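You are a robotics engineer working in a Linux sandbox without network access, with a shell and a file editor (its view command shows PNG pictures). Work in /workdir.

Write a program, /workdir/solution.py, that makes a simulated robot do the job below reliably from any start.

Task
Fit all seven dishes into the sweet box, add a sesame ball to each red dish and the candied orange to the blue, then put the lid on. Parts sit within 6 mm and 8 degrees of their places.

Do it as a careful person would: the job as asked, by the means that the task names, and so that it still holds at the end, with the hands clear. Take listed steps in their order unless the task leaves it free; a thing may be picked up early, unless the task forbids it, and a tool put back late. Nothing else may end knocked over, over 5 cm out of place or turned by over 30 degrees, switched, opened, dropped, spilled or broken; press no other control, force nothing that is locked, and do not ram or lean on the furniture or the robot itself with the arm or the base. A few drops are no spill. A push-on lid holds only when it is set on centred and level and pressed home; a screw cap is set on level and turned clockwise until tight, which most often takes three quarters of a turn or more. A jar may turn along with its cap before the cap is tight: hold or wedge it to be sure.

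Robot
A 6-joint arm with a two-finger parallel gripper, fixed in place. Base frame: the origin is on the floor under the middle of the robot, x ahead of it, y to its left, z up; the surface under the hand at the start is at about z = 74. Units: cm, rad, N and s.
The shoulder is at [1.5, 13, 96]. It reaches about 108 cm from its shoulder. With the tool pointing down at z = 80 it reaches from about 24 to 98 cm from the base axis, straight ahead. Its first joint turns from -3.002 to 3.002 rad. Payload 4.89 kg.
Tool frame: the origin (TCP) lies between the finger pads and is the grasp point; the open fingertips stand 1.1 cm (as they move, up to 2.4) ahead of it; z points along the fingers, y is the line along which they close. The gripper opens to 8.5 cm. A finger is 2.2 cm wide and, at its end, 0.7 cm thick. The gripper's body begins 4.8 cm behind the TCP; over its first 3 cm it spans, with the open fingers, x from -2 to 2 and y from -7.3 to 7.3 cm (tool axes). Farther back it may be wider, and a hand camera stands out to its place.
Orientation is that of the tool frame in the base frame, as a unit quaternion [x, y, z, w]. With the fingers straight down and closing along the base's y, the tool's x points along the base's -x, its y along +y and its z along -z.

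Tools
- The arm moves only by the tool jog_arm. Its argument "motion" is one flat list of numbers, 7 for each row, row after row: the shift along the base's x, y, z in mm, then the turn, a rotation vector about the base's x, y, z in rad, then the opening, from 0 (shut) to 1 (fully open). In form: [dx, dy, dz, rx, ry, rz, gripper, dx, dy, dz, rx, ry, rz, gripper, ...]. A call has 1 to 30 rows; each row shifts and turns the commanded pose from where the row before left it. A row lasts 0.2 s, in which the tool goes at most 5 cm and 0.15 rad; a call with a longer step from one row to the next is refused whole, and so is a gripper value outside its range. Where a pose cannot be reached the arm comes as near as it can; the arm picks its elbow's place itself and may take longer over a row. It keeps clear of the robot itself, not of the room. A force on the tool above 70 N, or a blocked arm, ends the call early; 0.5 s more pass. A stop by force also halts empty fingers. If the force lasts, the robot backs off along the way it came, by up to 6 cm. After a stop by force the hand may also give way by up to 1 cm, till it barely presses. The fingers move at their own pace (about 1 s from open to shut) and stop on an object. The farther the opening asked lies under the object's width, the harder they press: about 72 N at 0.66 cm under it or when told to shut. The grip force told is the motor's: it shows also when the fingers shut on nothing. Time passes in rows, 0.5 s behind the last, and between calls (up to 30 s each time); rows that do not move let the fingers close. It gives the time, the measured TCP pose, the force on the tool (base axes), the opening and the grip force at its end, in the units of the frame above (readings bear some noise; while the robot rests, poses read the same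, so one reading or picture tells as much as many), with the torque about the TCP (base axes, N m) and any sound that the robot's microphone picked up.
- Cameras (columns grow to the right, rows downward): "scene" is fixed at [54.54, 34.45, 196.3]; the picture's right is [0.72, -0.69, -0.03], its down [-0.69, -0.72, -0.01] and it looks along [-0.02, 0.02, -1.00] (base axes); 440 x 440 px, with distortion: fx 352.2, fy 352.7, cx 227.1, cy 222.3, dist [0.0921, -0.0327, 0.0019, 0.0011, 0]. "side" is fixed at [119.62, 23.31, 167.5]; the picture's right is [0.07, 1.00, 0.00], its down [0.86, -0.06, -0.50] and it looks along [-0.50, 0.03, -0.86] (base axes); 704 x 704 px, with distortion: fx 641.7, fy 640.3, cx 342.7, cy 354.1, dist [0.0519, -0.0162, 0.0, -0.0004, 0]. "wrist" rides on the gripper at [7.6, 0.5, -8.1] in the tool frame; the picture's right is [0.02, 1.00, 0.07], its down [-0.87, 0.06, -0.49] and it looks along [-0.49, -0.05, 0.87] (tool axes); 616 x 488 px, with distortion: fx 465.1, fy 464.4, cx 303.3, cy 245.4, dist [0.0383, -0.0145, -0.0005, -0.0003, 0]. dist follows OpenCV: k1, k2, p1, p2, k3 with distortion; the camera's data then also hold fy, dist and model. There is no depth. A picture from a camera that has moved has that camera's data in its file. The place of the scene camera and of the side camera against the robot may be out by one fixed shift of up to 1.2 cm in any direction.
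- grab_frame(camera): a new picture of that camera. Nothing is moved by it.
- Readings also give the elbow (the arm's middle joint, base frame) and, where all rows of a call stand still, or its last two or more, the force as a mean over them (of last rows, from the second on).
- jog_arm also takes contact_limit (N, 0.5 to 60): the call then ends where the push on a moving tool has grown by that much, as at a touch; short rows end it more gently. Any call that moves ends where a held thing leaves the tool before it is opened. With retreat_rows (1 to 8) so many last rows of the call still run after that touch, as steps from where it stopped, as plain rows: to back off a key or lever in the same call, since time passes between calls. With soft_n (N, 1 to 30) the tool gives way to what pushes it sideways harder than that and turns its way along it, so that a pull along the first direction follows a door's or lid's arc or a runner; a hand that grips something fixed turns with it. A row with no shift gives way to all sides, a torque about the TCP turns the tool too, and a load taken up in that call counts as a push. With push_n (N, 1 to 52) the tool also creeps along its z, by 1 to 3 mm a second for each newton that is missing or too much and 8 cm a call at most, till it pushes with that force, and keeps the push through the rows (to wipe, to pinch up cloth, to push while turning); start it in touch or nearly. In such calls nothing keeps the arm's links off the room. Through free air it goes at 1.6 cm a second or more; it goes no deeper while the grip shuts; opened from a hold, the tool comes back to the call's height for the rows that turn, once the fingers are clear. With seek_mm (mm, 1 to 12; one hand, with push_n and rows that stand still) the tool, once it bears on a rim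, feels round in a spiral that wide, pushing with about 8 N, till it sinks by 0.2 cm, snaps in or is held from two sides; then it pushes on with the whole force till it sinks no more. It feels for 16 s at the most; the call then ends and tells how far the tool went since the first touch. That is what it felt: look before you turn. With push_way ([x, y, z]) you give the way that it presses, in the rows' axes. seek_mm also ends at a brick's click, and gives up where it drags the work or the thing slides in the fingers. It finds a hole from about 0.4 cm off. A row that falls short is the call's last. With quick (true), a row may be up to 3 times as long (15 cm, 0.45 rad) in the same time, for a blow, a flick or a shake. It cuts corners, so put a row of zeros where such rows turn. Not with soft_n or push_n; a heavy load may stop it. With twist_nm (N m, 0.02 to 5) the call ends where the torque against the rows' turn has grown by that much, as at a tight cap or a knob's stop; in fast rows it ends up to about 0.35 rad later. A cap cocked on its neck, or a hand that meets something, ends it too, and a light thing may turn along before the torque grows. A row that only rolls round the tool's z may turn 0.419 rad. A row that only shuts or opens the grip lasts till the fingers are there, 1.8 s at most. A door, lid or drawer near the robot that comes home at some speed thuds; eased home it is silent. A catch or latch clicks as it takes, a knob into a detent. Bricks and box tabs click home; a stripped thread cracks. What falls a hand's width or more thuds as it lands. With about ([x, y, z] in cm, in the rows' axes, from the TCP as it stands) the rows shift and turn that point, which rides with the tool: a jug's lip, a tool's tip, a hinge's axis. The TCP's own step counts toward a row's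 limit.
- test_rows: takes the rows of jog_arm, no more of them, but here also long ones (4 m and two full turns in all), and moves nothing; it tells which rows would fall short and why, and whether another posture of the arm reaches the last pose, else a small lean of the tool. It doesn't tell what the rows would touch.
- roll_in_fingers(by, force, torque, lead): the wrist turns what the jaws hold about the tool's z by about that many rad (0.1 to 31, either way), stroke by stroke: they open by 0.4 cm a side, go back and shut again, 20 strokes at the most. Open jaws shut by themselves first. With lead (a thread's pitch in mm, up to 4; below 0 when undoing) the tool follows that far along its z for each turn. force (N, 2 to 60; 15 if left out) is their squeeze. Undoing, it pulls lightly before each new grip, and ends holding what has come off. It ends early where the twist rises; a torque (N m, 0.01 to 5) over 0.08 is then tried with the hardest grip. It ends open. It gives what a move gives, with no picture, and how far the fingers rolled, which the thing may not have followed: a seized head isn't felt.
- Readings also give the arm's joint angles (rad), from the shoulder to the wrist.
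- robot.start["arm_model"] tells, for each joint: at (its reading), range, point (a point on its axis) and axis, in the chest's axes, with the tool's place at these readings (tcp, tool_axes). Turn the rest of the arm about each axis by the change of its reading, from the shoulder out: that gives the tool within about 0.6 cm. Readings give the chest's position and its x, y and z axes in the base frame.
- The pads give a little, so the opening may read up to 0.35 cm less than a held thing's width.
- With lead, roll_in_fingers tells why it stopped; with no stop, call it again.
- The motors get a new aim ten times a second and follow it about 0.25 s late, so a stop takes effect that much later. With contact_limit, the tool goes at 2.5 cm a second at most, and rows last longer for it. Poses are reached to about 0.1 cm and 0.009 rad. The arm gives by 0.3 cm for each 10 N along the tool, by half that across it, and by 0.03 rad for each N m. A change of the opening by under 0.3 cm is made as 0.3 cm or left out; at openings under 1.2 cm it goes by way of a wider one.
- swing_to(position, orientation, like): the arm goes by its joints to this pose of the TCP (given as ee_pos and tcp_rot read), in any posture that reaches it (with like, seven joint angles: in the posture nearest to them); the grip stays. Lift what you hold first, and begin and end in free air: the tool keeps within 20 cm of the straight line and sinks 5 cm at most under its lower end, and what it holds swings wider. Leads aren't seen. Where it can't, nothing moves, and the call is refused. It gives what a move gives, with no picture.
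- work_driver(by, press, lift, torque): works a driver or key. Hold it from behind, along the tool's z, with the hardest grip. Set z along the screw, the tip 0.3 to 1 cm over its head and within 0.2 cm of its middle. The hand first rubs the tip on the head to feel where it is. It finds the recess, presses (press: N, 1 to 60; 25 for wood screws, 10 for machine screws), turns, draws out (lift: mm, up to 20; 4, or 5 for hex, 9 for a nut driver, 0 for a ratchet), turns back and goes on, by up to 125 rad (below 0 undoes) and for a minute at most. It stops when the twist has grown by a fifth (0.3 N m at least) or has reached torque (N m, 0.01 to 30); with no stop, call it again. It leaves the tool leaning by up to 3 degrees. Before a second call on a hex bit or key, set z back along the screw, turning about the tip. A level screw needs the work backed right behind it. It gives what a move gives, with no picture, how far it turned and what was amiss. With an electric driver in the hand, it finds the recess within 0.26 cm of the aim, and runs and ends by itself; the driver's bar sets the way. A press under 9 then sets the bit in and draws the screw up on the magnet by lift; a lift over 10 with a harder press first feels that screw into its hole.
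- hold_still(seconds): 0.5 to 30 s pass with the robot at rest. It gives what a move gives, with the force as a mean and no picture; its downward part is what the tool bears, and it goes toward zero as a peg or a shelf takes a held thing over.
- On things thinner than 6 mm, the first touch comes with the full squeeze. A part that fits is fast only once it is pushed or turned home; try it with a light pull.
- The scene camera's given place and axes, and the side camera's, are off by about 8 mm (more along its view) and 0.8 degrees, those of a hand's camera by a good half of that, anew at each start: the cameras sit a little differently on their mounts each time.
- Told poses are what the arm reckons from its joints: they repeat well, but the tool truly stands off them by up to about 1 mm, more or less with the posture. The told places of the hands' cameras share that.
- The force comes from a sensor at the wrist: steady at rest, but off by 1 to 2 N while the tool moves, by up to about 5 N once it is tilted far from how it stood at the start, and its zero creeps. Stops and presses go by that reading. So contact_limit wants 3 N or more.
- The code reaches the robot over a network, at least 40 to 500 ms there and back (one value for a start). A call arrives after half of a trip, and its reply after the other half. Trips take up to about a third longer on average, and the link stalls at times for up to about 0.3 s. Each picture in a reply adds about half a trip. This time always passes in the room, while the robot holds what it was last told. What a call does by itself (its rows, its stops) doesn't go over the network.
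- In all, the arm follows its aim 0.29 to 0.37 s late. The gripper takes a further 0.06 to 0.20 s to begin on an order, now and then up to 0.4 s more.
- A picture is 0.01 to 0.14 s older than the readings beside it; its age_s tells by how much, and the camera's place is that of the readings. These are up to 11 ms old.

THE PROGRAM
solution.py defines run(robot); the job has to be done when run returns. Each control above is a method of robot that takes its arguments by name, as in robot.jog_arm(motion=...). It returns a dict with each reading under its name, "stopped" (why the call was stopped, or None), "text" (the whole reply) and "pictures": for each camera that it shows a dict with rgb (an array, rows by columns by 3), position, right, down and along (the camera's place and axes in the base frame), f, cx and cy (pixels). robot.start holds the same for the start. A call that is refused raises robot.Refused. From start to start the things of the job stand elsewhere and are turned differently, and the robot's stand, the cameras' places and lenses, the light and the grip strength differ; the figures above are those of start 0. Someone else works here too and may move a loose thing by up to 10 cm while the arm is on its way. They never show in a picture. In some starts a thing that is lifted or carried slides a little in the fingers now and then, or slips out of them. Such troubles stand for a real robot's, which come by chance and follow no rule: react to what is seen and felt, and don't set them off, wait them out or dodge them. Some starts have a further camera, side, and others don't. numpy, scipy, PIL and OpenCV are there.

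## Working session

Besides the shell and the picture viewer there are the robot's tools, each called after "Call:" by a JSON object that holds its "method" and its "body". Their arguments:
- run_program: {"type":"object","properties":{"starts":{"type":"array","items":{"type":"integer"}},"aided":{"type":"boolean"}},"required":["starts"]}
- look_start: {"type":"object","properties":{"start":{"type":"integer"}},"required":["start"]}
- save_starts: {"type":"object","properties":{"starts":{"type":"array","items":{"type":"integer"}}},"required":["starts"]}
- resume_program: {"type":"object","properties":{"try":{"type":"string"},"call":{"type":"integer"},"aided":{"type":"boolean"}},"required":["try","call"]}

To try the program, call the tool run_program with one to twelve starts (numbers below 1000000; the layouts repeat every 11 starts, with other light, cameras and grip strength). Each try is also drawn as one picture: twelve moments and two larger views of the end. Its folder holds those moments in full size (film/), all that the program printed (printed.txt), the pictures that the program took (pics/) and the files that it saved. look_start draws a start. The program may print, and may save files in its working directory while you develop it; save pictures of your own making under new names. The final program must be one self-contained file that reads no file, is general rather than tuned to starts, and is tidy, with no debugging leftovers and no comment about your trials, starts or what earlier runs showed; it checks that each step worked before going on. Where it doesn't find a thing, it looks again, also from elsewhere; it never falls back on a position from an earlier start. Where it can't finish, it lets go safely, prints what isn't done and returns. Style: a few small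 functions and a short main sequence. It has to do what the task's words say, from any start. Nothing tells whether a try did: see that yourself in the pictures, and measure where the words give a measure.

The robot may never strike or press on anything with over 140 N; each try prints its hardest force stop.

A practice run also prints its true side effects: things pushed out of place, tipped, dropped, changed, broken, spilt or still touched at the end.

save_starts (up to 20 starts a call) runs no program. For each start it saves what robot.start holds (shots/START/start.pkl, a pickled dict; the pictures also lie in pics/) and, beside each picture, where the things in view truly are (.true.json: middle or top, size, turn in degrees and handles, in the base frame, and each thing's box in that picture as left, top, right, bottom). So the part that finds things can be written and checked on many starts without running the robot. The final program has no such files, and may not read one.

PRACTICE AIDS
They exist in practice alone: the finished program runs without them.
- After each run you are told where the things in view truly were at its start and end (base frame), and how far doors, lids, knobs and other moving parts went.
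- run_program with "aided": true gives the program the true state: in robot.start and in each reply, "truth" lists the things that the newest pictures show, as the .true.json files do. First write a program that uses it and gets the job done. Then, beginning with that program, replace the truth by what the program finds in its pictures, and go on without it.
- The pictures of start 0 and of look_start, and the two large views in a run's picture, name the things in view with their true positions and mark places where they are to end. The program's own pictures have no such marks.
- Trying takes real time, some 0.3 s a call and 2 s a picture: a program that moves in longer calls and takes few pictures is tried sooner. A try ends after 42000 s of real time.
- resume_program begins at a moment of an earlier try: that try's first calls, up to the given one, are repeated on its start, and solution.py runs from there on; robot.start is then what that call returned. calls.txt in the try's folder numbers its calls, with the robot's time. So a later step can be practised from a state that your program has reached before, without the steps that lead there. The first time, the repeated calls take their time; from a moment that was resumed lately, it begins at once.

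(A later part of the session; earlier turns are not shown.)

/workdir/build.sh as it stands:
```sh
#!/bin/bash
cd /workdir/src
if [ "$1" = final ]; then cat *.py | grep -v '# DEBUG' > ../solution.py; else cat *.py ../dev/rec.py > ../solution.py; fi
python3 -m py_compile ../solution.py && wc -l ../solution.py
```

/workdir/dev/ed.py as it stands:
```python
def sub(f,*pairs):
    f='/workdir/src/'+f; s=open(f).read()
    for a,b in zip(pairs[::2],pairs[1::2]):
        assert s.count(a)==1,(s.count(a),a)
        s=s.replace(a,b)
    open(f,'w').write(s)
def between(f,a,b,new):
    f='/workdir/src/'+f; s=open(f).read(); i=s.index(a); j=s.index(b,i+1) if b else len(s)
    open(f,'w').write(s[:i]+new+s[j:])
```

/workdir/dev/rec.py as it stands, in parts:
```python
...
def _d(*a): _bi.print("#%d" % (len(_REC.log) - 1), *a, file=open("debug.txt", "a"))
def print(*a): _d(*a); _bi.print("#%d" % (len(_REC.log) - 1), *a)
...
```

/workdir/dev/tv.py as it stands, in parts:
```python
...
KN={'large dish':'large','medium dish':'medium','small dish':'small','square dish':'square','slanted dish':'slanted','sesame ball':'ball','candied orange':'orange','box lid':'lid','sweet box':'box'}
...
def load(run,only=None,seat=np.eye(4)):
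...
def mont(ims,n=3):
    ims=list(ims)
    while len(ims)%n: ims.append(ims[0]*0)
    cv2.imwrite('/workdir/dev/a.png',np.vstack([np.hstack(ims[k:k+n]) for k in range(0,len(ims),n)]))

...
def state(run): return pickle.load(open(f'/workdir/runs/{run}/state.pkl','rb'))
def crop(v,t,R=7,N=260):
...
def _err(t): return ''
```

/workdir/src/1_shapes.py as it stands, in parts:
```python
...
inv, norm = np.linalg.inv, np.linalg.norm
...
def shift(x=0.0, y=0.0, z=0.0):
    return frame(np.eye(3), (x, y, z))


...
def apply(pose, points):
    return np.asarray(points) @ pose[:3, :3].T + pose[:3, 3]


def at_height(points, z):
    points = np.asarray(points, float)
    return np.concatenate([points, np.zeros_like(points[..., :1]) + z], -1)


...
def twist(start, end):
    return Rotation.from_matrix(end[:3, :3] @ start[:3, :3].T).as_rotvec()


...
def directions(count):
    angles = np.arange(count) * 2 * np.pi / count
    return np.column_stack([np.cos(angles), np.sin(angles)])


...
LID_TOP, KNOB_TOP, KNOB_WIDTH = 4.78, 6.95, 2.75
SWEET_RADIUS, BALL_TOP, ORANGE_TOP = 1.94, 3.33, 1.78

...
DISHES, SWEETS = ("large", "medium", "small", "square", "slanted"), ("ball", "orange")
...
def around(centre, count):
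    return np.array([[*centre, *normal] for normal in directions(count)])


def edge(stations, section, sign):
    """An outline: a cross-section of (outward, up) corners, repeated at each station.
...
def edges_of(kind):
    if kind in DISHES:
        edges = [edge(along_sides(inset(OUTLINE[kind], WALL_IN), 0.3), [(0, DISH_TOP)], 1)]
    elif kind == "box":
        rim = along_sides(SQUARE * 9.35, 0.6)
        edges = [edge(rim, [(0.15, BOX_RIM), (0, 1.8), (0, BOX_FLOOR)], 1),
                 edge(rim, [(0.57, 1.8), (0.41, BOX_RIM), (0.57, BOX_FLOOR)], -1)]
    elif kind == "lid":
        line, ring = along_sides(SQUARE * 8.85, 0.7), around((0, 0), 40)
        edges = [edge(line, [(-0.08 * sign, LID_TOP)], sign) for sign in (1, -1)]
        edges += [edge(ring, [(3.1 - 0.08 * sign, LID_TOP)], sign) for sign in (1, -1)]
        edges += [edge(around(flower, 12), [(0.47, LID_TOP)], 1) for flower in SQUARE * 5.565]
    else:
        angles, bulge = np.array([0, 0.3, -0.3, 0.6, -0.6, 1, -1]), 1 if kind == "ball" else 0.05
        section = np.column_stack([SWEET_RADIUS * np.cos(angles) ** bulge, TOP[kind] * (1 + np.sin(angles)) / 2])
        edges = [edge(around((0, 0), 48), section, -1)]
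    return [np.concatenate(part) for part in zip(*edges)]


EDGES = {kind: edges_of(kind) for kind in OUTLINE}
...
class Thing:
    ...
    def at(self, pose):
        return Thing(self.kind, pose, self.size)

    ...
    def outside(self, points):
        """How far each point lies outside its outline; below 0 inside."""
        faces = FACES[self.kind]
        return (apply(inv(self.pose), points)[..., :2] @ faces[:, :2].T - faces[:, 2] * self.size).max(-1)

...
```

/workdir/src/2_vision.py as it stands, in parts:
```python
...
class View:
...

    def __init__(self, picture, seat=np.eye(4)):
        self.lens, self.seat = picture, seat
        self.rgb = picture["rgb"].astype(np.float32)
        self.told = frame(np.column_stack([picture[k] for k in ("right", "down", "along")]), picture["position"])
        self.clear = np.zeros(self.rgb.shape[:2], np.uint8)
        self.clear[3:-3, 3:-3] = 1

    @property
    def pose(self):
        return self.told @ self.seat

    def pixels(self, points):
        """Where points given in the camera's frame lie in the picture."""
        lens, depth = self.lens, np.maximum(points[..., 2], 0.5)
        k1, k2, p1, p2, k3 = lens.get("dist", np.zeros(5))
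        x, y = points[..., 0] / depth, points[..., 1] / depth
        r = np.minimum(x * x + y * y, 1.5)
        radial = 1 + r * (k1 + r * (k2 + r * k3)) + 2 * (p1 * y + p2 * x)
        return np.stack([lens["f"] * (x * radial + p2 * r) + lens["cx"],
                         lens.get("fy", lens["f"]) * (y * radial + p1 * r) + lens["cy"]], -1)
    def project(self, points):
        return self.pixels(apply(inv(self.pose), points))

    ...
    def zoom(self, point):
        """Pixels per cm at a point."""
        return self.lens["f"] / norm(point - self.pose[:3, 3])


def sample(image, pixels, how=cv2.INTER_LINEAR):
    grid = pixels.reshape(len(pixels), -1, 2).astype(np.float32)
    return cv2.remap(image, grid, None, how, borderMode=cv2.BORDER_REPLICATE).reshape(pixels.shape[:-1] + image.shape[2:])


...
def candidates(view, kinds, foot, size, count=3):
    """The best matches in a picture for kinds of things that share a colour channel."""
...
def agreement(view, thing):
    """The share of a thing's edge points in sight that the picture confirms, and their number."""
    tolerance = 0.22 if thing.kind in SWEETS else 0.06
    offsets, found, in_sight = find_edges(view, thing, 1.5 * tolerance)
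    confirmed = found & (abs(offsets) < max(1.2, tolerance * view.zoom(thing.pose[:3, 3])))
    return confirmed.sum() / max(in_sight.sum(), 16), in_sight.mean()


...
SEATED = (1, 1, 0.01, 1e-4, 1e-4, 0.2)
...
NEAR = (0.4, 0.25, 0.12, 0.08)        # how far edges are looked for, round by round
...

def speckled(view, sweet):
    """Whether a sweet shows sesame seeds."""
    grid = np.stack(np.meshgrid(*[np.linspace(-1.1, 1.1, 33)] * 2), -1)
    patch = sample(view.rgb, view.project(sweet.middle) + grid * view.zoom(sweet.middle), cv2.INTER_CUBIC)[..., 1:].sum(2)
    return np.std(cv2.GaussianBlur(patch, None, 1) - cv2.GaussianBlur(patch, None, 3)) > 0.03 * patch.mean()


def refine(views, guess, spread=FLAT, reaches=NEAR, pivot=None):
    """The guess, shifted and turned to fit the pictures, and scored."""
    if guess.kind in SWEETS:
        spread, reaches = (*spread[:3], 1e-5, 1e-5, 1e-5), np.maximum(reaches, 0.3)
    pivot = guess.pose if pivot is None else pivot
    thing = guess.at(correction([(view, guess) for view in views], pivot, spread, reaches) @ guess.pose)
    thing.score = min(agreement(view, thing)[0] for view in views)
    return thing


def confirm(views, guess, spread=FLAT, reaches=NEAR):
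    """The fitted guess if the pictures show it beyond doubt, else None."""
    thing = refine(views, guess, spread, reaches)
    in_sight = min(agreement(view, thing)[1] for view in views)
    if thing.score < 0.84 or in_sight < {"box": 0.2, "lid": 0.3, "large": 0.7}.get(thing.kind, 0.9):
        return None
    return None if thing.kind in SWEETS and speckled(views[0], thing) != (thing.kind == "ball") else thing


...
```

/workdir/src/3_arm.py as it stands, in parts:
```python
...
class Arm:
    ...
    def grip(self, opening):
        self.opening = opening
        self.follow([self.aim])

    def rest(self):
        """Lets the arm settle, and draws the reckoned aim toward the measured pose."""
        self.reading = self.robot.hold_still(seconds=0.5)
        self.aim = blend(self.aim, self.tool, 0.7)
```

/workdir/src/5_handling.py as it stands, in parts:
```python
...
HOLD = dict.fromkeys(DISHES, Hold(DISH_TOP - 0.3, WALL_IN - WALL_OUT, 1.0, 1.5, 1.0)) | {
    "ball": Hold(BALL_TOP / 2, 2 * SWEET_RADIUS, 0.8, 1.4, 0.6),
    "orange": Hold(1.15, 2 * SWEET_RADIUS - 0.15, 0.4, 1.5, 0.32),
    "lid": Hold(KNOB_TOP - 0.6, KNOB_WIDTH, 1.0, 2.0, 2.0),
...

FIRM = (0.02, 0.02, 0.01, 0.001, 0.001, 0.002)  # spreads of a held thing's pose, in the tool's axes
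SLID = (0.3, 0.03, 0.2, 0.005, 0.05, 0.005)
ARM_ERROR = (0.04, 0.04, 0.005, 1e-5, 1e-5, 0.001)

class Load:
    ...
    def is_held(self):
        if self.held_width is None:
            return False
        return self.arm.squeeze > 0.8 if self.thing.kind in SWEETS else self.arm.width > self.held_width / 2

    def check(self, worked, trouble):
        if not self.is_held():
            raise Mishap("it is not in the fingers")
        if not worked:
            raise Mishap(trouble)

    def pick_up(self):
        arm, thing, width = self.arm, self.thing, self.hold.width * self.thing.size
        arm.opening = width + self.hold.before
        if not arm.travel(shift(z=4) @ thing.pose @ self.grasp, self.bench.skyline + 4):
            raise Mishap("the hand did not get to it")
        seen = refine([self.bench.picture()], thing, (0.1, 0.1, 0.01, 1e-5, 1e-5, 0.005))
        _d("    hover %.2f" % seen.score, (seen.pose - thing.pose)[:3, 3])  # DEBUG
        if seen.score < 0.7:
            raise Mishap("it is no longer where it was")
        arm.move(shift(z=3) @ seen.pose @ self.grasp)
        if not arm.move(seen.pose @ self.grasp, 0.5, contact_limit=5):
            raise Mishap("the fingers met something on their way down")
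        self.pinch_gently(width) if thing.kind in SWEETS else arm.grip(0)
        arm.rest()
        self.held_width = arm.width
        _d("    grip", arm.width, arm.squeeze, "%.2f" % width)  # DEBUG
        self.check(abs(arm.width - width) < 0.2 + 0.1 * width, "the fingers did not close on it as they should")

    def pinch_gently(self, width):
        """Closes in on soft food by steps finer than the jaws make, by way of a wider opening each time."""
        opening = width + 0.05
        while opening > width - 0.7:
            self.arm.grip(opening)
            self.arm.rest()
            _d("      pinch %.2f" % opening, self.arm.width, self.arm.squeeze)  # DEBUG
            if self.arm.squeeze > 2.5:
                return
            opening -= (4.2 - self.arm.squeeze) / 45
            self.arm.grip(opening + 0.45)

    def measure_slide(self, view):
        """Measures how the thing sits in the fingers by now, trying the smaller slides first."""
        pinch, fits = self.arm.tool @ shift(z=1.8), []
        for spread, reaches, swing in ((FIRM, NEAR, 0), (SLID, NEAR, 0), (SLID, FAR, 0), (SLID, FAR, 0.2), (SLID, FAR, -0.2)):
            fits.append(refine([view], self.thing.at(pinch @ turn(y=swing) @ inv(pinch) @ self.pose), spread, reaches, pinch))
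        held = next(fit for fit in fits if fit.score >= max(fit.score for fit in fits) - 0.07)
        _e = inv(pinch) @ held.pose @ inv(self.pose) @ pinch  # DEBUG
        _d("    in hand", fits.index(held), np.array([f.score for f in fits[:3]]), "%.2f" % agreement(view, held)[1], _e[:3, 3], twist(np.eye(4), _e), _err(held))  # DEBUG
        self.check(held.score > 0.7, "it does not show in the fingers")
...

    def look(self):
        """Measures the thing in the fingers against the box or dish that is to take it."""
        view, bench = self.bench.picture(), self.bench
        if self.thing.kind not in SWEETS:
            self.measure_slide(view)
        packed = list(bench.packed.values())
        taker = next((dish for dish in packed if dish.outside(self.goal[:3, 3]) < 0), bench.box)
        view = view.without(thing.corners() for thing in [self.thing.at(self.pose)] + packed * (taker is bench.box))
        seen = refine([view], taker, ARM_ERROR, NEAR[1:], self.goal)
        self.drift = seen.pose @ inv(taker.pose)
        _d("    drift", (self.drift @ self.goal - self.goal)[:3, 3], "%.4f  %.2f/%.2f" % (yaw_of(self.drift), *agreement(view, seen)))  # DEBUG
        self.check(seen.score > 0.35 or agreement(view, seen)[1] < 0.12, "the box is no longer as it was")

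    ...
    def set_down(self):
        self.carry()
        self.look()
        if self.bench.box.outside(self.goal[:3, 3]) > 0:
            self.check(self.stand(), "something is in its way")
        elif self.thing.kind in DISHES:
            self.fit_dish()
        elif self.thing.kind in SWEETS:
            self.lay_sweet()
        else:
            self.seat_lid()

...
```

View /workdir/runs/013_start109/film.png

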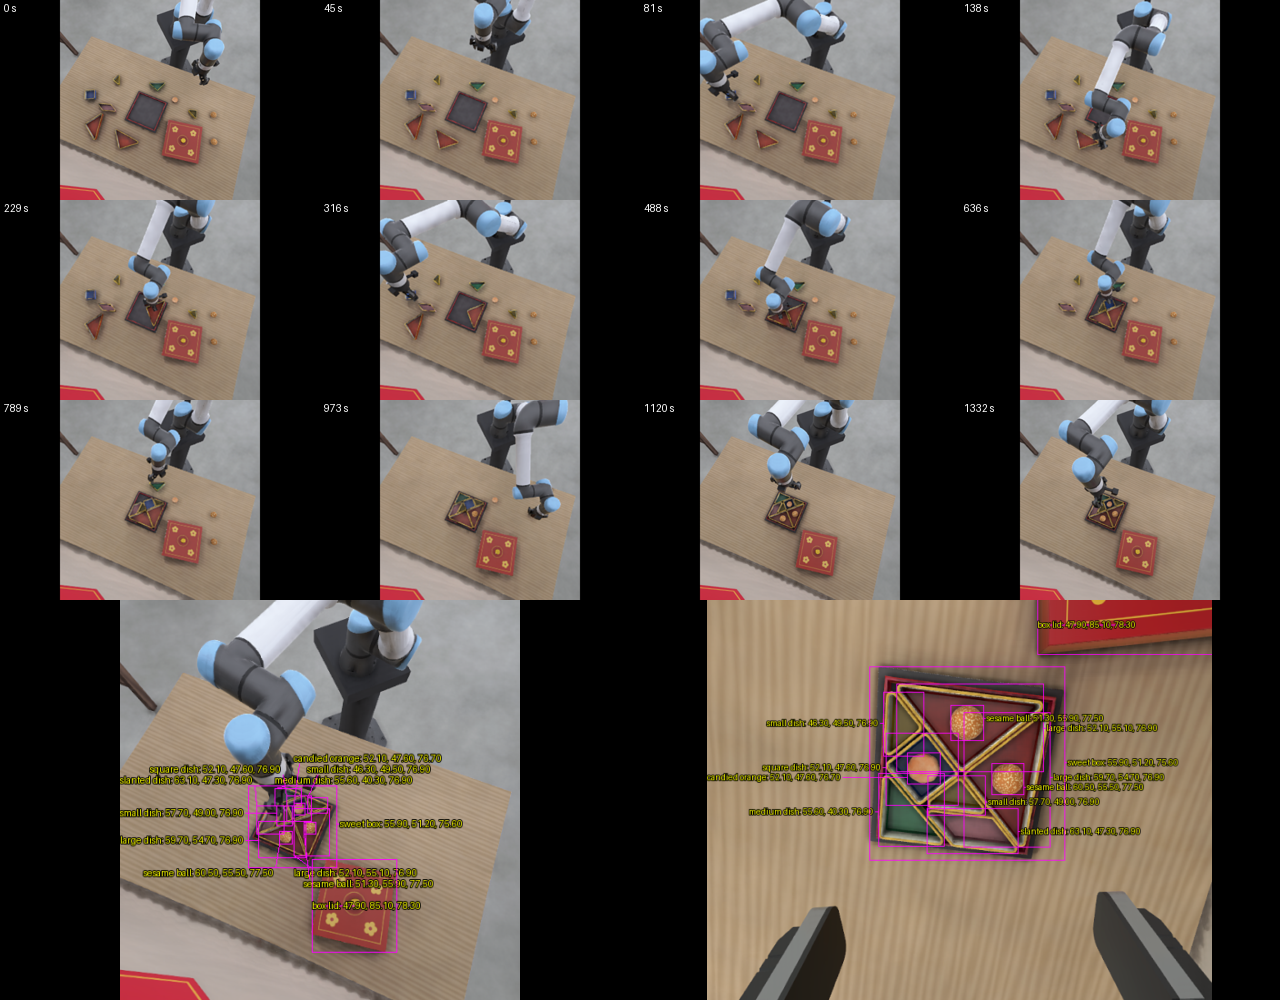

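```bash
cd /workdir/dev && cat > t19.py <<'E'
# scores of sweets in all wrist pictures of aided runs
from tv import *
R=[]
for r in sys.argv[1:]:
    st=state(r); log,V=load(r,seat=st['seat']); s=st['size']; box=Thing('box',st['box'],s)
    for v in V:
        if v.reading['gripper_width']<8: continue
        for x in v.truth or []:
            k=KN[x['name']]
            if k in SWEETS:
                t=Thing(k,shift(*x['centre'][:2],x['foot_top_z'][0]),s); d=norm(v.pose[:3,3]-t.middle)
                if agreement(v,t)[1]<.95 or d>42 or any(y['name']=='box lid' and norm(np.array(y['centre'][:2])-box.pose[:2,3])<3 for y in v.truth): continue
                f=refine([v],t,SEATED,NEAR[1:]); R.append((box.outside(t.middle)<0,k,f.score,speckled(v,f),r[-3:],v.n,crop(v,f,4,200)))
ims=[]
for inside in (0,1):
  for k in SWEETS:
    S=sorted([r for r in R if r[:2]==(inside,k)],key=lambda r:r[2]); print(inside,k,len(S),[('%.2f'%r[2],r[4],r[5]) for r in S[:10]],'speckle wrong',[r[4:6] for r in S if r[3]!=(k=='ball')]); ims+=[r[6] for r in S[:6]]
mont(ims,6)
E
python3 t19.py 013_start104 013_start105 013_start107 013_start109
```

```text
0 ball 52 [('0.88', '104', 59), ('0.88', '105', 174), ('0.90', '109', 267), ('0.94', '104', 68), ('0.94', '104', 71), ('0.94', '109', 438), ('0.96', '107', 221), ('0.96', '107', 333), ('0.96', '107', 381), ('0.96', '109', 481)] speckle wrong []
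0 orange 28 [('0.85', '104', 370), ('0.85', '104', 373), ('0.88', '107', 342), ('0.92', '104', 276), ('0.92', '104', 325), ('0.94', '105', 277), ('0.96', '104', 273), ('0.96', '104', 322), ('0.96', '109', 65), ('0.98', '104', 524)] speckle wrong []
1 ball 64 [('0.92', '109', 682), ('0.92', '109', 682), ('0.94', '109', 689), ('0.96', '109', 661), ('0.96', '109', 689), ('0.98', '109', 670), ('1.00', '104', 475), ('1.00', '104', 478), ('1.00', '104', 518), ('1.00', '104', 518)] speckle wrong []
1 orange 18 [('0.62', '109', 682), ('0.65', '109', 661), ('0.75', '109', 575), ('0.75', '109', 578), ('0.75', '109', 673), ('0.79', '109', 569), ('0.81', '109', 572), ('0.81', '109', 664), ('0.83', '109', 689), ('0.85', '109', 692)] speckle wrong [('109', 661)]
```

View /workdir/dev/a.png

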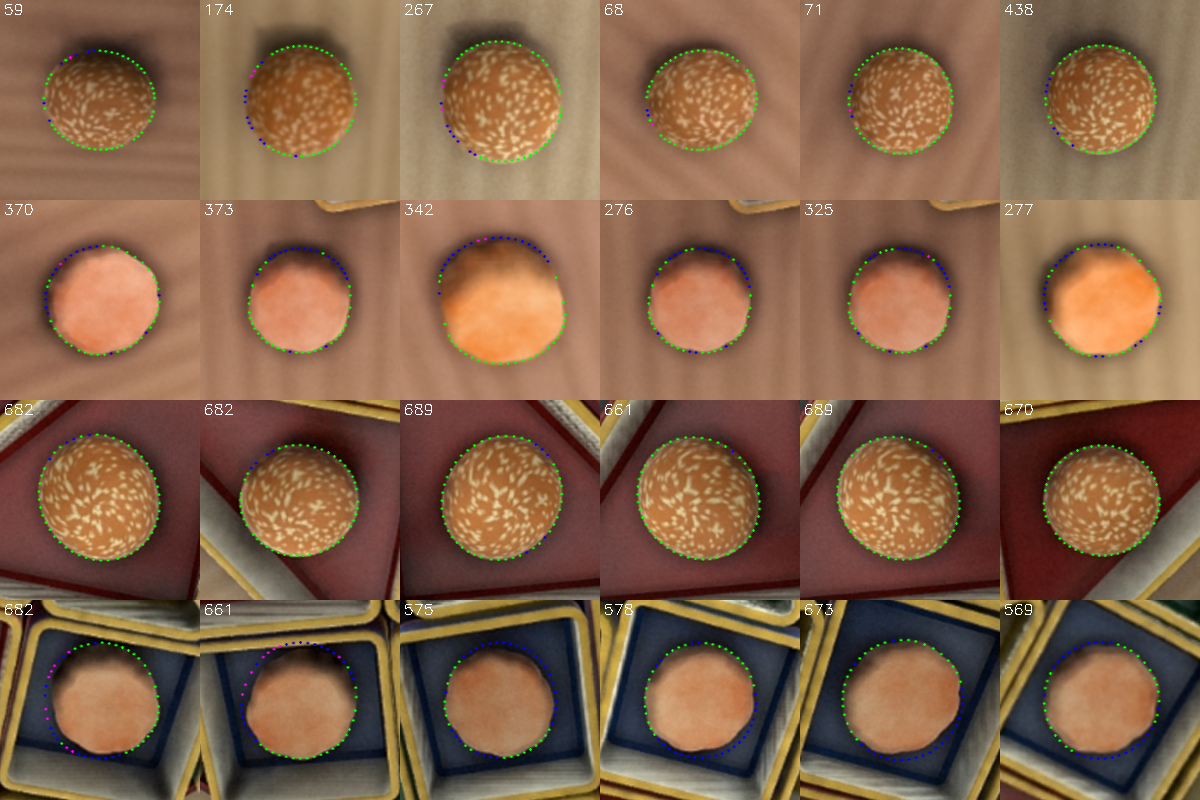

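```bash
cd /workdir/dev && python3 - <<'E'
from ed import *
sub('1_shapes.py','SWEET_RADIUS, BALL_TOP, ORANGE_TOP = 1.94, 3.33, 1.78','SWEET_RADIUS, BALL_TOP, ORANGE_TOP = 1.88, 3.33, 1.78')
sub('2_vision.py','tolerance = 0.22 if','tolerance = 0.3 if')
E
cat > t20.py <<'E'
# true and false detections in all open-hand wrist pictures of aided runs
from tv import *
from multiprocessing import Pool
def one(r):
    R=[]; st=state(r); log,V=load(r,seat=st['seat']); s=st['size']; box=Thing('box',st['box'],s); z=box.pose[2,3]
    for v in V:
        if v.reading['gripper_width']<8: continue
        for kinds in (DISHES,SWEETS):
            for g in candidates(v,kinds,z,s,5):
                if g.score>.45 and box.outside(g.middle)>.5:
                    f=refine([v],g); sight=agreement(v,f)[1]
                    if f.score<.6 or sight<{"large":.7}.get(f.kind,.9) or f.kind in SWEETS and speckled(v,f)!=(f.kind=='ball'): continue
                    near=min(v.truth,key=lambda x:norm(f.middle-x['centre']),default=None); d=norm(f.middle-near['centre']) if near else 99
                    ok=d<2 and KN[near['name']]==f.kind
                    c=np.median(sample(v.rgb,v.project(f.middle+at_height(directions(9)*.8,0))),axis=0)
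                    R.append((ok,f.kind,f.score,KN[near['name']] if d<12 else None,r[-3:],v.n,c,crop(v,f,7,200)))
    return R
R=sum(Pool(2).map(one,sys.argv[1:]),[]); pickle.dump(R,open('det.pkl','wb')); ims=[]
for k in DISHES+SWEETS:
    S=sorted([r for r in R if r[:2]==(1,k)],key=lambda r:r[2]); print(k,len(S),np.array([r[2] for r in S[:8]]))
    S=sorted([r for r in R if r[:2]==(0,k)],key=lambda r:-r[2]); print('   false',len(S),[('%.2f'%r[2],r[3]) for r in S[:12]])
    if k in('square','ball','orange'): ims+=[r[-1] for r in S[:6]]
mont(ims,6)
E
time python3 t20.py 013_start102 013_start103 013_start104 013_start105 013_start107 013_start109
```

```text
large 80 [0.617 0.688 0.706 0.707 0.707 0.707 0.707 0.707]
   false 16 [('0.72', 'lid'), ('0.72', 'lid'), ('0.70', 'lid'), ('0.68', 'lid'), ('0.66', 'lid'), ('0.65', 'lid'), ('0.65', 'lid'), ('0.65', 'lid'), ('0.65', 'lid'), ('0.65', 'lid'), ('0.62', 'lid'), ('0.62', 'medium')]
medium 63 [0.697 0.708 0.708 0.708 0.719 0.764 0.955 0.955]
   false 175 [('0.77', 'large'), ('0.76', 'large'), ('0.75', 'large'), ('0.75', 'large'), ('0.74', 'large'), ('0.73', 'large'), ('0.73', 'large'), ('0.73', 'large'), ('0.72', 'large'), ('0.72', 'large'), ('0.72', 'large'), ('0.72', 'large')]
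small 104 [0.741 0.862 0.966 0.983 1.    1.    1.    1.   ]
   false 558 [('0.77', 'medium'), ('0.77', 'medium'), ('0.76', 'medium'), ('0.76', 'medium'), ('0.76', 'slanted'), ('0.75', 'large'), ('0.74', 'square'), ('0.74', 'slanted'), ('0.74', 'slanted'), ('0.74', 'slanted'), ('0.74', 'slanted'), ('0.73', 'medium')]
square 60 [0.643 0.908 0.934 0.934 0.987 1.    1.    1.   ]
   false 4 [('0.78', 'square'), ('0.76', 'square'), ('0.75', 'square'), ('0.62', 'square')]
slanted 69 [0.689 0.689 0.778 0.789 0.8   0.8   0.8   0.8  ]
   false 2 [('0.65', 'slanted'), ('0.61', 'slanted')]
ball 174 [0.854 0.896 0.896 0.917 0.917 0.938 0.938 0.938]
   false 127 [('0.92', 'lid'), ('0.90', 'lid'), ('0.90', 'lid'), ('0.90', 'lid'), ('0.90', 'lid'), ('0.90', 'lid'), ('0.90', 'lid'), ('0.88', 'lid'), ('0.88', 'lid'), ('0.88', 'lid'), ('0.88', 'lid'), ('0.88', 'lid')]
orange 74 [0.604 0.729 0.771 0.812 0.833 0.854 0.854 0.875]
   false 0 []
real	1m48.103s
user	2m45.088s
sys	0m4.649s
```

View /workdir/dev/a.png

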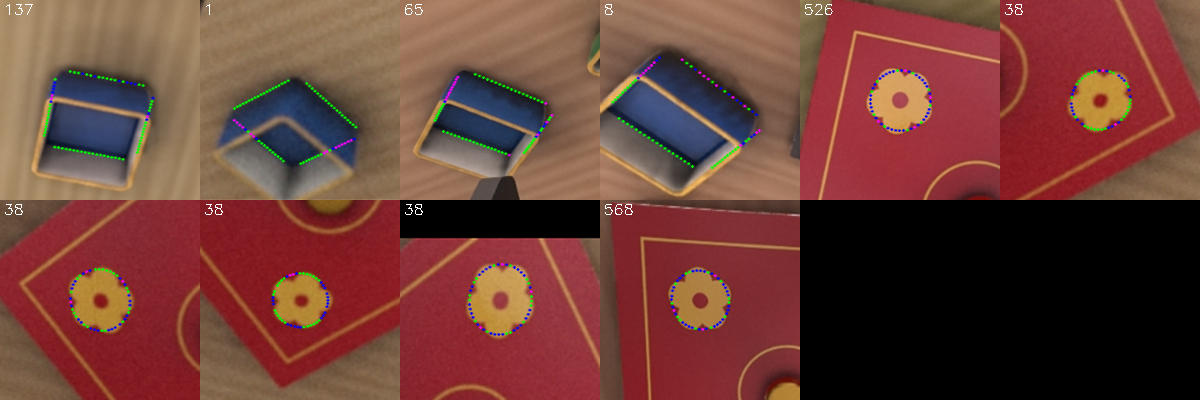

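```bash
cd /workdir/dev && cat > q.py <<'E'
import pickle,numpy as np
np.set_printoptions(suppress=True,precision=2,linewidth=200)
R=pickle.load(open('det.pkl','rb'))
for k in ('large','medium','small','square','slanted','ball','orange'):
  for ok in (1,0):
    C=np.array([r[6]/r[6].sum() for r in R if r[:2]==(ok,k)])
    if len(C) and (ok or k=='ball'): print(k,ok,C.min(0),C.max(0))
print(sorted([(round(r[2],2),r[3],r[4],r[5]) for r in R if r[:2]==(0,'ball') and r[3]!='lid'],key=lambda r:-r[0])[:8])
print(sorted([(round(r[2],2),r[4],r[5]) for r in R if r[:2]==(1,'orange')])[:12])
E
python3 q.py
```

```text
large 1 [0.5  0.14 0.13] [0.73 0.24 0.26]
medium 1 [0.22 0.38 0.22] [0.4  0.48 0.33]
small 1 [0.4  0.34 0.06] [0.55 0.4  0.25]
square 1 [0.16 0.28 0.41] [0.28 0.32 0.53]
slanted 1 [0.4  0.25 0.22] [0.48 0.31 0.31]
ball 1 [0.44 0.31 0.15] [0.53 0.35 0.22]
ball 0 [0.41 0.33 0.1 ] [0.53 0.38 0.23]
orange 1 [0.43 0.3  0.17] [0.51 0.34 0.24]
[(np.float64(0.79), None, '102', 17), (np.float64(0.75), 'small', '105', 277), (np.float64(0.75), 'small', '107', 26), (np.float64(0.75), 'small', '107', 133), (np.float64(0.73), None, '102', 17), (np.float64(0.71), 'small', '105', 174), (np.float64(0.69), 'small', '104', 26), (np.float64(0.69), 'small', '107', 65)]
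[(np.float64(0.6), '105', 17), (np.float64(0.73), '102', 26), (np.float64(0.77), '109', 17), (np.float64(0.81), '105', 23), (np.float64(0.83), '109', 258), (np.float64(0.85), '103', 520), (np.float64(0.85), '109', 186), (np.float64(0.88), '104', 23), (np.float64(0.88), '109', 97), (np.float64(0.88), '109', 394), (np.float64(0.88), '109', 429), (np.float64(0.88), '109', 472)]
```

```bash
cd /workdir/dev && cat > t21.py <<'E'
from tv import *
R=[]
for r in ['013_start%d'%k for k in (102,103,104,105,107,109)]:
    st=state(r); log,V=load(r,seat=st['seat']); s=st['size']; box=Thing('box',st['box'],s)
    for v in V:
        for x in v.truth or []:
            if KN[x['name']]=='orange':
                t=Thing('orange',shift(*x['centre'][:2],box.pose[2,3]),s)
                if agreement(v,t)[1]>.95 and box.outside(t.middle)>0 and x['foot_top_z'][0]<box.pose[2,3]+.4: R.append((v,t))
print(len(R))
a=np.array([0,.3,-.3,.6,-.6,1,-1])
for rad in (1.88,1.83):
 for bulge,lo in ((.05,0),(.3,0),(.6,0),(.05,.3),(.2,.3),(.05,.5),(.2,.5)):
    sec=np.column_stack([rad*np.cos(a)**bulge,1.78*(lo+(1-lo)*(1+np.sin(a))/2)]); EDGES['orange']=list(edge(around((0,0),48),sec,-1))
    F=[refine([v],t) for v,t in R]; E=np.array([(f.middle-t.middle)[:2] for f,(v,t) in zip(F,R)]); U=np.array([(v.pose[:3,3]-t.middle)[:2] for v,t in R]); U/=norm(U,axis=1,keepdims=True)
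    print(rad,bulge,lo,'rms %.3f toward %.3f'%(np.sqrt((E**2).sum(1).mean()),(E*U).sum(1).mean()),np.sort([f.score for f in F])[:12])
E
python3 t21.py
```

```text
83
1.88 0.05 0 rms 0.138 toward -0.072 [0.604 0.729 0.75  0.75  0.812 0.812 0.812 0.833 0.833 0.854 0.854 0.875]
1.88 0.3 0 rms 0.285 toward -0.218 [0.625 0.625 0.625 0.688 0.688 0.688 0.729 0.729 0.729 0.729 0.729 0.729]
1.88 0.6 0 rms 0.323 toward -0.179 [0.479 0.5   0.521 0.542 0.542 0.583 0.625 0.625 0.625 0.625 0.625 0.625]
1.88 0.05 0.3 rms 0.111 toward 0.019 [0.667 0.729 0.771 0.771 0.812 0.833 0.833 0.833 0.854 0.875 0.875 0.875]
1.88 0.2 0.3 rms 0.198 toward -0.146 [0.583 0.688 0.708 0.729 0.75  0.75  0.75  0.771 0.771 0.771 0.771 0.771]
1.88 0.05 0.5 rms 0.114 toward 0.014 [0.583 0.688 0.688 0.688 0.688 0.688 0.708 0.708 0.708 0.708 0.708 0.729]
1.88 0.2 0.5 rms 0.165 toward -0.109 [0.667 0.75  0.75  0.771 0.792 0.792 0.792 0.792 0.812 0.854 0.854 0.854]
1.83 0.05 0 rms 0.151 toward -0.088 [0.688 0.708 0.75  0.792 0.812 0.812 0.833 0.854 0.854 0.854 0.854 0.875]
1.83 0.3 0 rms 0.328 toward -0.241 [0.562 0.604 0.604 0.625 0.646 0.646 0.646 0.646 0.667 0.688 0.688 0.688]
1.83 0.6 0 rms 0.324 toward -0.131 [0.438 0.479 0.5   0.521 0.521 0.521 0.542 0.542 0.562 0.562 0.562 0.583]
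1.83 0.05 0.3 rms 0.124 toward -0.031 [0.688 0.75  0.75  0.771 0.771 0.771 0.792 0.792 0.792 0.792 0.792 0.812]
1.83 0.2 0.3 rms 0.255 toward -0.194 [0.604 0.688 0.708 0.729 0.729 0.75  0.75  0.75  0.75  0.75  0.75  0.771]
1.83 0.05 0.5 rms 0.134 toward -0.052 [0.583 0.646 0.729 0.729 0.729 0.729 0.729 0.75  0.75  0.771 0.771 0.771]
1.83 0.2 0.5 rms 0.203 toward -0.144 [0.729 0.729 0.75  0.771 0.792 0.792 0.792 0.792 0.812 0.812 0.833 0.833]
```

```bash
cd /workdir/dev && python3 - <<'E'
from ed import *
between('1_shapes.py','    else:\n        angles, bulge','    return [np.concatenate(part)','''    elif kind == "ball":
        section = [(SWEET_RADIUS * np.cos(a), BALL_TOP * (1 + np.sin(a)) / 2) for a in (0, 0.3, -0.3, 0.6, -0.6, 1, -1)]
        edges = [edge(around((0, 0), 48), section, -1)]
    else:
        edges = [edge(around((0, 0), 48), [(SWEET_RADIUS, 1.15), (1.83, 1.68), (1.83, 0.63)], -1)]
''')
between('2_vision.py','def speckled','def refine','''def kind_of_sweet(view, sweet):
    """Tells the speckled ball from the plain orange, and both from the lid's flowers with their dark hearts."""
    grid = np.stack(np.meshgrid(*[np.linspace(-1, 1, 31)] * 2), -1)
    centre = view.project(apply(sweet.pose, (0, 0, BALL_TOP / 2 * sweet.size)))
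    patch = sample(view.rgb, centre + grid * view.zoom(sweet.middle), cv2.INTER_CUBIC)[..., 1:].sum(2)
    fine, coarse = (cv2.GaussianBlur(patch, None, blur) / np.median(patch) for blur in (1, 3))
    if coarse[9:-9, 9:-9].min() < 0.72:
        return None
    return "ball" if np.std(fine - coarse) > 0.03 else "orange"


''')
sub('2_vision.py','''    if thing.score < 0.84 or in_sight < {"box": 0.2, "lid": 0.3, "large": 0.7}.get(thing.kind, 0.9):
        return None
    return None if thing.kind in SWEETS and speckled(views[0], thing) != (thing.kind == "ball") else thing
''','''    if in_sight < {"box": 0.2, "lid": 0.3, "large": 0.7}.get(thing.kind, 0.9):
        return None
    if thing.kind in SWEETS:
        return thing if thing.score > 0.8 and kind_of_sweet(views[0], thing) == thing.kind else None
    return thing if thing.score > 0.84 else None
''')
E
cat > t22.py <<'E'
from tv import *
from multiprocessing import Pool
def stats(view,sweet):
    grid = np.stack(np.meshgrid(*[np.linspace(-1, 1, 31)] * 2), -1)
    centre = view.project(apply(sweet.pose, (0, 0, BALL_TOP / 2 * sweet.size)))
    patch = sample(view.rgb, centre + grid * view.zoom(sweet.middle), cv2.INTER_CUBIC)[..., 1:].sum(2)
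    fine, coarse = (cv2.GaussianBlur(patch, None, blur) / np.median(patch) for blur in (1, 3))
    return coarse[9:-9, 9:-9].min(),np.std(fine - coarse),np.median(abs(fine-coarse))
def one(r):
    R=[]; st=state(r); log,V=load(r,seat=st['seat']); s=st['size']; box=Thing('box',st['box'],s); z=box.pose[2,3]
    for v in V:
        if v.reading['gripper_width']<8: continue
        for g in candidates(v,SWEETS,z,s,5):
            if g.score>.45:
                f=refine([v],g)
                if f.score<.75 or agreement(v,f)[1]<.9: continue
                near=min(v.truth,key=lambda x:norm(f.middle-x['centre'])-2*(KN[x['name']] in SWEETS),default=None); d=norm(f.middle-near['centre']) if near else 99
                n=KN[near['name']] if d<14 else None
                if n in SWEETS and (n!=f.kind or d>2): continue
                R.append((n,f.score,*stats(v,f)))
    return R
R=sum(Pool(2).map(one,sys.argv[1:]),[])
for k in set(r[0] for r in R):
    A=np.array([r[1:] for r in R if r[0]==k]); print(k,len(A)); print(np.percentile(A,[0,3,50,97,100],axis=0).T)
E
python3 t22.py 013_start102 013_start103 013_start104 013_start105 013_start107 013_start109
```

```text
orange 100
[[0.75  0.791 0.979 1.    1.   ]
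 [0.93  0.934 0.952 0.972 0.977]
 [0.012 0.012 0.014 0.017 0.018]
 [0.008 0.008 0.01  0.011 0.012]]
ball 284
[[0.75  0.792 1.    1.    1.   ]
 [0.794 0.81  0.951 1.074 1.108]
 [0.045 0.06  0.103 0.141 0.152]
 [0.028 0.044 0.076 0.104 0.119]]
medium 10
[[0.75  0.761 0.823 0.885 0.896]
 [0.427 0.43  0.597 0.623 0.624]
 [0.049 0.05  0.052 0.078 0.078]
 [0.016 0.016 0.026 0.032 0.033]]
slanted 6
[[0.771 0.774 0.792 0.833 0.833]
 [0.27  0.27  0.407 0.604 0.605]
 [0.046 0.046 0.077 0.09  0.09 ]
 [0.018 0.018 0.022 0.04  0.04 ]]
lid 144
[[0.75  0.75  0.812 0.896 0.917]
 [0.224 0.242 0.306 0.645 0.764]
 [0.046 0.049 0.084 0.097 0.099]
 [0.012 0.019 0.034 0.057 0.061]]
small 20
[[0.75  0.75  0.76  0.851 0.875]
 [0.33  0.332 0.681 0.953 0.976]
 [0.048 0.048 0.066 0.135 0.136]
 [0.009 0.01  0.019 0.037 0.04 ]]
```

```bash
cd /workdir/dev && python3 - <<'E'
from ed import *
sub('2_vision.py','.min() < 0.72','.min() < 0.7','thing.score > 0.8 and kind_of_sweet(views[0], thing) == thing.kind else','thing.score > 0.8 and all(kind_of_sweet(view, thing) == thing.kind for view in views) else')
sub('3_arm.py','''    @property
    def squeeze(self):
        return self.reading["gripper_force"]

''','','''    def rest(self):''','''    def squeezes(self, count):
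        """Readings of the grip force, one after the other."""
        for _ in range(count):
            yield self.reading["gripper_force"]
            self.rest()

    def rest(self):''')
sub('5_handling.py','2 * SWEET_RADIUS - 0.15, 0.4','2 * SWEET_RADIUS - 0.04, 0.4','2 * SWEET_RADIUS, 0.8, 1.4, 0.6','2 * SWEET_RADIUS, 0.8, 1.5, 0.7',
'''FIRM = (0.02, 0.02, 0.01, 0.001, 0.001, 0.002)  # spreads of a held thing's pose, in the tool's axes
SLID = (0.3, 0.03, 0.2, 0.005, 0.05, 0.005)
''','''IN_HAND = (0.1, 0.03, 0.3, 0.02, 0.02, 0.005)  # spreads of a held thing's pose, in the tool's axes
''',
'''        return self.arm.squeeze > 0.8 if self.thing.kind in SWEETS else self.arm.width > self.held_width / 2
''','''        if self.thing.kind in SWEETS:
            return any(force > 0.35 for force in self.arm.squeezes(20))
        return self.arm.width > self.held_width / 2
''',
'arm.width, arm.squeeze, "%.2f" % width','arm.width, arm.reading["gripper_force"], "%.2f" % width')
between('5_handling.py','    def pinch_gently','    def look(self)','''    def pinch_gently(self, width):
        """Closes on soft food till it just holds. Steps this fine have to go by way of a wider opening."""
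        for opening in np.arange(width + 0.2, width - 0.7, -0.03):
            self.arm.grip(opening + 0.36)
            self.arm.grip(opening)
            _d("      pinch %.2f" % opening, self.arm.width, self.arm.reading["gripper_force"])  # DEBUG
            if next(self.arm.squeezes(1)) > 0.15 and np.mean(list(self.arm.squeezes(4))) > 0.55:
                return

    def measure_in_hand(self, view):
        """Measures how the thing hangs in the fingers. If it has slid, it has to be grasped anew."""
        pinch = self.arm.tool @ shift(z=1.8)
        held = refine([view], self.thing.at(self.pose), IN_HAND, NEAR, pinch)
        slide = norm((held.pose @ inv(self.pose) @ pinch - pinch)[:3, 3])
        _e = inv(pinch) @ held.pose @ inv(self.pose) @ pinch  # DEBUG
        _d("    in hand %.2f/%.2f" % agreement(view, held), _e[:3, 3], twist(np.eye(4), _e), _err(held))  # DEBUG
        self.check(held.score > 0.7 and slide < 0.33, "it has slid in the fingers")
        self.grasp = inv(held.pose) @ self.arm.tool

''')
sub('5_handling.py','self.measure_slide(view)','self.measure_in_hand(view)')
E
cd .. && ./build.sh
```

```text
1125 ../solution.py
```

Call:
{"method": "run_program", "body": {"starts": [102,103,104,105,107,109], "aided": true}}

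```text
start 102: the program ran to its end; ended at 520 s after 230 calls; force stops 0; side effects: none; picture: runs/017_start102/film.png
truly, at the start (base frame, cm): large dish middle [86.9, -8.3, 75.0], turned 102.0 degrees; large dish middle [106.1, 6.9, 75.0], turned 175.0 degrees; medium dish middle [102.3, 32.0, 75.0], turned 123.0 degrees; small dish middle [49.3, 47.7, 75.0], turned -98.0 degrees; small dish middle [41.0, 59.3, 75.0], turned 4.0 degrees; square dish middle [80.7, 13.8, 75.0], turned -46.0 degrees; slanted dish middle [90.3, 26.6, 75.0], turned -65.0 degrees; sesame ball middle [61.9, 4.1, 75.2], turned -103.0 degrees; sesame ball middle [53.1, 23.2, 75.2], turned 136.0 degrees; candied orange middle [37.5, 69.8, 74.4], turned 54.0 degrees; box lid middle [59.6, 68.1, 77.0], turned 175.0 degrees; sweet box middle [68.9, 40.3, 74.6], turned -67.0 degrees
truly, at the end (base frame, cm): large dish middle [67.1, 44.8, 75.8], turned -158.0 degrees; large dish middle [106.1, 6.9, 75.0], turned 175.0 degrees; medium dish middle [102.3, 32.0, 75.0], turned 123.0 degrees; small dish middle [49.3, 47.7, 75.0], turned -98.0 degrees; small dish middle [41.0, 59.3, 75.0], turned 4.0 degrees; square dish middle [80.7, 13.8, 75.0], turned -46.0 degrees; slanted dish middle [90.3, 26.6, 75.0], turned -65.0 degrees; sesame ball middle [61.9, 4.1, 75.2], turned -103.0 degrees; sesame ball middle [53.1, 23.2, 75.2], turned 136.0 degrees; candied orange middle [37.5, 69.8, 74.4], turned 54.0 degrees; box lid middle [59.6, 68.1, 77.0], turned 175.0 degrees; sweet box middle [68.9, 40.3, 74.6], turned -67.0 degrees
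#230 Stopped, as no large part is to be seen. Not done: second red dish, inner small dish, blue dish, slanted dish, outer small dish, medium dish, first sesame ball, second sesame ball, candied orange, lid.

start 103: the program ran to its end; ended at 921 s after 547 calls; force stops 0; side effects: none; picture: runs/017_start103/film.png
truly, at the start (base frame, cm): large dish middle [72.3, 29.4, 75.0], turned 71.0 degrees; large dish middle [70.2, 59.6, 75.0], turned -151.0 degrees; medium dish middle [42.5, 77.3, 75.0], turned -76.0 degrees; small dish middle [29.0, 31.6, 75.0], turned 83.0 degrees; small dish middle [51.9, 74.4, 75.0], turned -102.0 degrees; square dish middle [54.0, 29.4, 75.0], turned 155.0 degrees; slanted dish middle [58.8, 48.3, 75.0], turned -158.0 degrees; sesame ball middle [12.6, 53.6, 75.2], turned 1.0 degrees; sesame ball middle [-0.8, 47.8, 75.2], turned 48.0 degrees; candied orange middle [-12.5, 84.9, 74.3], turned 10.0 degrees; box lid middle [9.2, 82.9, 77.2], turned 107.0 degrees; sweet box middle [33.4, 55.3, 74.5], turned -18.0 degrees
truly, at the end (base frame, cm): large dish middle [35.0, 60.3, 75.8], turned 162.0 degrees; large dish middle [28.3, 56.9, 75.8], turned -108.0 degrees; medium dish middle [38.3, 45.6, 75.8], turned -153.0 degrees; small dish middle [26.1, 49.2, 75.8], turned -18.0 degrees; small dish middle [35.9, 54.4, 75.8], turned 73.0 degrees; square dish middle [31.8, 50.3, 75.8], turned -153.0 degrees; slanted dish middle [41.6, 55.3, 75.8], turned -108.0 degrees; sesame ball middle [27.3, 57.2, 76.4], turned -74.0 degrees; sesame ball middle [35.5, 61.5, 76.4], turned 62.0 degrees; candied orange middle [31.8, 50.4, 75.5], turned 25.0 degrees; box lid middle [33.4, 55.3, 78.0], turned 72.0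 degrees; sweet box middle [33.4, 55.3, 74.5], turned -18.0 degrees
#127 second red dish: it has slid in the fingers
#224 blue dish: it has slid in the fingers
#547 The box is packed and closed.

start 104: the program ran to its end; ended at 883 s after 527 calls; force stops 0; side effects: none; picture: runs/017_start104/film.png
truly, at the start (base frame, cm): large dish middle [62.4, 61.0, 76.1], turned 125.0 degrees; large dish middle [88.6, 36.1, 76.1], turned 69.0 degrees; medium dish middle [60.3, 23.1, 76.1], turned 122.0 degrees; small dish middle [4.1, 79.1, 76.1], turned 37.0 degrees; small dish middle [11.5, 44.1, 76.1], turned 16.0 degrees; square dish middle [74.5, 14.8, 76.1], turned 79.0 degrees; slanted dish middle [66.4, 31.4, 76.1], turned 167.0 degrees; sesame ball middle [23.6, 36.2, 76.3], turned -48.0 degrees; sesame ball middle [49.9, 25.2, 76.3], turned -18.0 degrees; candied orange middle [8.3, 50.4, 75.5], turned -29.0 degrees; box lid middle [27.6, 76.0, 78.1], turned 128.0 degrees; sweet box middle [39.3, 51.2, 75.6], turned -53.0 degrees
truly, at the end (base frame, cm): large dish middle [43.2, 54.0, 76.8], turned 127.0 degrees; large dish middle [36.5, 55.1, 76.8], turned -143.0 degrees; medium dish middle [38.0, 41.6, 76.8], turned 172.0 degrees; small dish middle [40.8, 49.2, 76.8], turned 37.0 degrees; small dish middle [30.7, 50.6, 76.8], turned -53.0 degrees; square dish middle [35.7, 48.5, 76.8], turned 172.0 degrees; slanted dish middle [45.3, 47.0, 76.8], turned -143.0 degrees; sesame ball middle [44.1, 54.7, 77.4], turned -70.0 degrees; sesame ball middle [35.8, 56.1, 77.4], turned 51.0 degrees; candied orange middle [35.8, 48.6, 76.6], turned -59.0 degrees; box lid middle [39.3, 51.2, 78.8], turned 127.0 degrees; sweet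 box middle [39.3, 51.2, 75.6], turned -53.0 degrees
#254 outer small dish: it is no longer where it was
#527 The box is packed and closed.

start 105: the program ran to its end; ended at 993 s after 595 calls; force stops 0; side effects: none; picture: runs/017_start105/film.png
truly, at the start (base frame, cm): large dish middle [96.8, 18.4, 75.0], turned 17.0 degrees; large dish middle [93.9, 38.6, 75.0], turned 55.0 degrees; medium dish middle [79.1, 50.0, 75.0], turned 152.0 degrees; small dish middle [35.3, 50.6, 75.0], turned -51.0 degrees; small dish middle [22.6, 66.1, 75.0], turned -42.0 degrees; square dish middle [76.2, 6.1, 75.0], turned -53.0 degrees; slanted dish middle [80.3, 30.8, 75.0], turned -82.0 degrees; sesame ball middle [45.5, 25.2, 75.2], turned -102.0 degrees; sesame ball middle [13.5, 77.3, 75.2], turned -23.0 degrees; candied orange middle [27.0, 50.6, 74.4], turned -132.0 degrees; box lid middle [52.8, 76.9, 77.1], turned -108.0 degrees; sweet box middle [60.4, 45.4, 74.5], turned 4.0 degrees
truly, at the end (base frame, cm): large dish middle [60.0, 50.5, 75.8], turned -176.0 degrees; large dish middle [65.5, 45.7, 75.8], turned 94.0 degrees; medium dish middle [53.8, 37.5, 75.8], turned 139.0 degrees; small dish middle [52.4, 49.5, 75.8], turned -85.0 degrees; small dish middle [60.6, 42.8, 75.8], turned 5.0 degrees; square dish middle [55.5, 44.9, 75.8], turned -40.0 degrees; slanted dish middle [63.4, 38.1, 75.8], turned 5.0 degrees; sesame ball middle [66.7, 45.8, 76.4], turned -156.0 degrees; sesame ball middle [59.9, 51.6, 76.4], turned 27.0 degrees; candied orange middle [55.6, 45.0, 75.6], turned 176.0 degrees; box lid middle [60.4, 45.3, 77.9], turned -86.0 degrees; sweet box middle [60.4, 45.4, 74.5], turned 4.0 degrees
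#224 blue dish: it has slid in the fingers
#282    ['heard: thud', 'stopped in row 24: the held thing left the tool; the commanded pose is'] [82.59, 30.93, 86.55] 0.0
#286 slanted dish: it has slid in the fingers
#595 The box is packed and closed.

start 107: the program ran to its end; ended at 984 s after 580 calls; force stops 0; side effects: none; picture: runs/017_start107/film.png
truly, at the start (base frame, cm): large dish middle [89.1, 50.0, 76.2], turned -14.0 degrees; large dish middle [92.8, 3.6, 76.2], turned -177.0 degrees; medium dish middle [68.6, -0.3, 76.2], turned -169.0 degrees; small dish middle [67.3, 14.0, 76.2], turned -142.0 degrees; small dish middle [37.4, 35.7, 76.2], turned 5.0 degrees; square dish middle [46.7, 42.1, 76.2], turned 8.0 degrees; slanted dish middle [80.8, 19.4, 76.2], turned -83.0 degrees; sesame ball middle [51.3, 24.4, 76.4], turned 144.0 degrees; sesame ball middle [29.2, 62.0, 76.4], turned -7.0 degrees; candied orange middle [26.2, 50.5, 75.5], turned 48.0 degrees; box lid middle [65.0, 67.8, 78.3], turned -56.0 degrees; sweet box middle [66.7, 33.6, 75.7], turned -54.0 degrees
truly, at the end (base frame, cm): large dish middle [71.0, 36.6, 77.0], turned 126.0 degrees; large dish middle [63.7, 37.8, 77.0], turned -144.0 degrees; medium dish middle [65.1, 23.2, 77.0], turned 171.0 degrees; small dish middle [68.2, 31.4, 77.0], turned 36.0 degrees; small dish middle [57.5, 33.0, 77.0], turned -54.0 degrees; square dish middle [62.7, 30.5, 77.0], turned -9.0 degrees; slanted dish middle [73.3, 29.0, 77.0], turned 36.0 degrees; sesame ball middle [71.9, 37.3, 77.6], turned 122.0 degrees; sesame ball middle [63.0, 38.5, 77.6], turned -119.0 degrees; candied orange middle [62.7, 30.6, 76.7], turned 27.0 degrees; box lid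 middle [66.7, 33.6, 79.1], turned -54.0 degrees; sweet box middle [66.7, 33.6, 75.7], turned -54.0 degrees
#141 second red dish: it is no longer where it was
#580 The box is packed and closed.

start 109: the program ran to its end; ended at 1187 s after 622 calls; force stops 0; side effects: none; picture: runs/017_start109/film.png
truly, at the start (base frame, cm): large dish middle [78.5, 65.0, 76.1], turned -52.0 degrees; large dish middle [94.3, 45.8, 76.1], turned -123.0 degrees; medium dish middle [41.3, 37.0, 76.1], turned -23.0 degrees; small dish middle [67.9, 19.4, 76.1], turned -110.0 degrees; small dish middle [24.8, 66.2, 76.1], turned 105.0 degrees; square dish middle [89.4, 23.4, 76.1], turned -17.0 degrees; slanted dish middle [81.2, 37.6, 76.1], turned -29.0 degrees; sesame ball middle [12.6, 73.0, 76.3], turned -10.0 degrees; sesame ball middle [21.7, 89.5, 76.3], turned 6.0 degrees; candied orange middle [33.1, 51.7, 75.4], turned -168.0 degrees; box lid middle [41.5, 80.4, 78.3], turned 55.0 degrees; sweet box middle [55.9, 51.1, 75.6], turned -46.0 degrees
truly, at the end (base frame, cm): large dish middle [52.1, 55.1, 76.9], turned -136.0 degrees; large dish middle [59.8, 54.7, 76.9], turned 133.0 degrees; medium dish middle [55.5, 40.3, 76.9], turned 178.0 degrees; small dish middle [46.4, 49.5, 76.9], turned -47.0 degrees; small dish middle [57.8, 49.0, 76.9], turned 43.0 degrees; square dish middle [52.0, 47.7, 76.9], turned -2.0 degrees; slanted dish middle [63.1, 47.2, 76.9], turned 43.0 degrees; sesame ball middle [60.6, 55.5, 77.5], turned -25.0 degrees; sesame ball middle [51.4, 55.9, 77.5], turned -98.0 degrees; candied orange middle [52.1, 47.7, 76.7], turned 177.0 degrees; box lid middle [55.7, 51.2, 79.2], turned 44.0 degrees;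 sweet box middle [55.9, 51.2, 75.6], turned -46.0 degrees
#622 The box is packed and closed.
```

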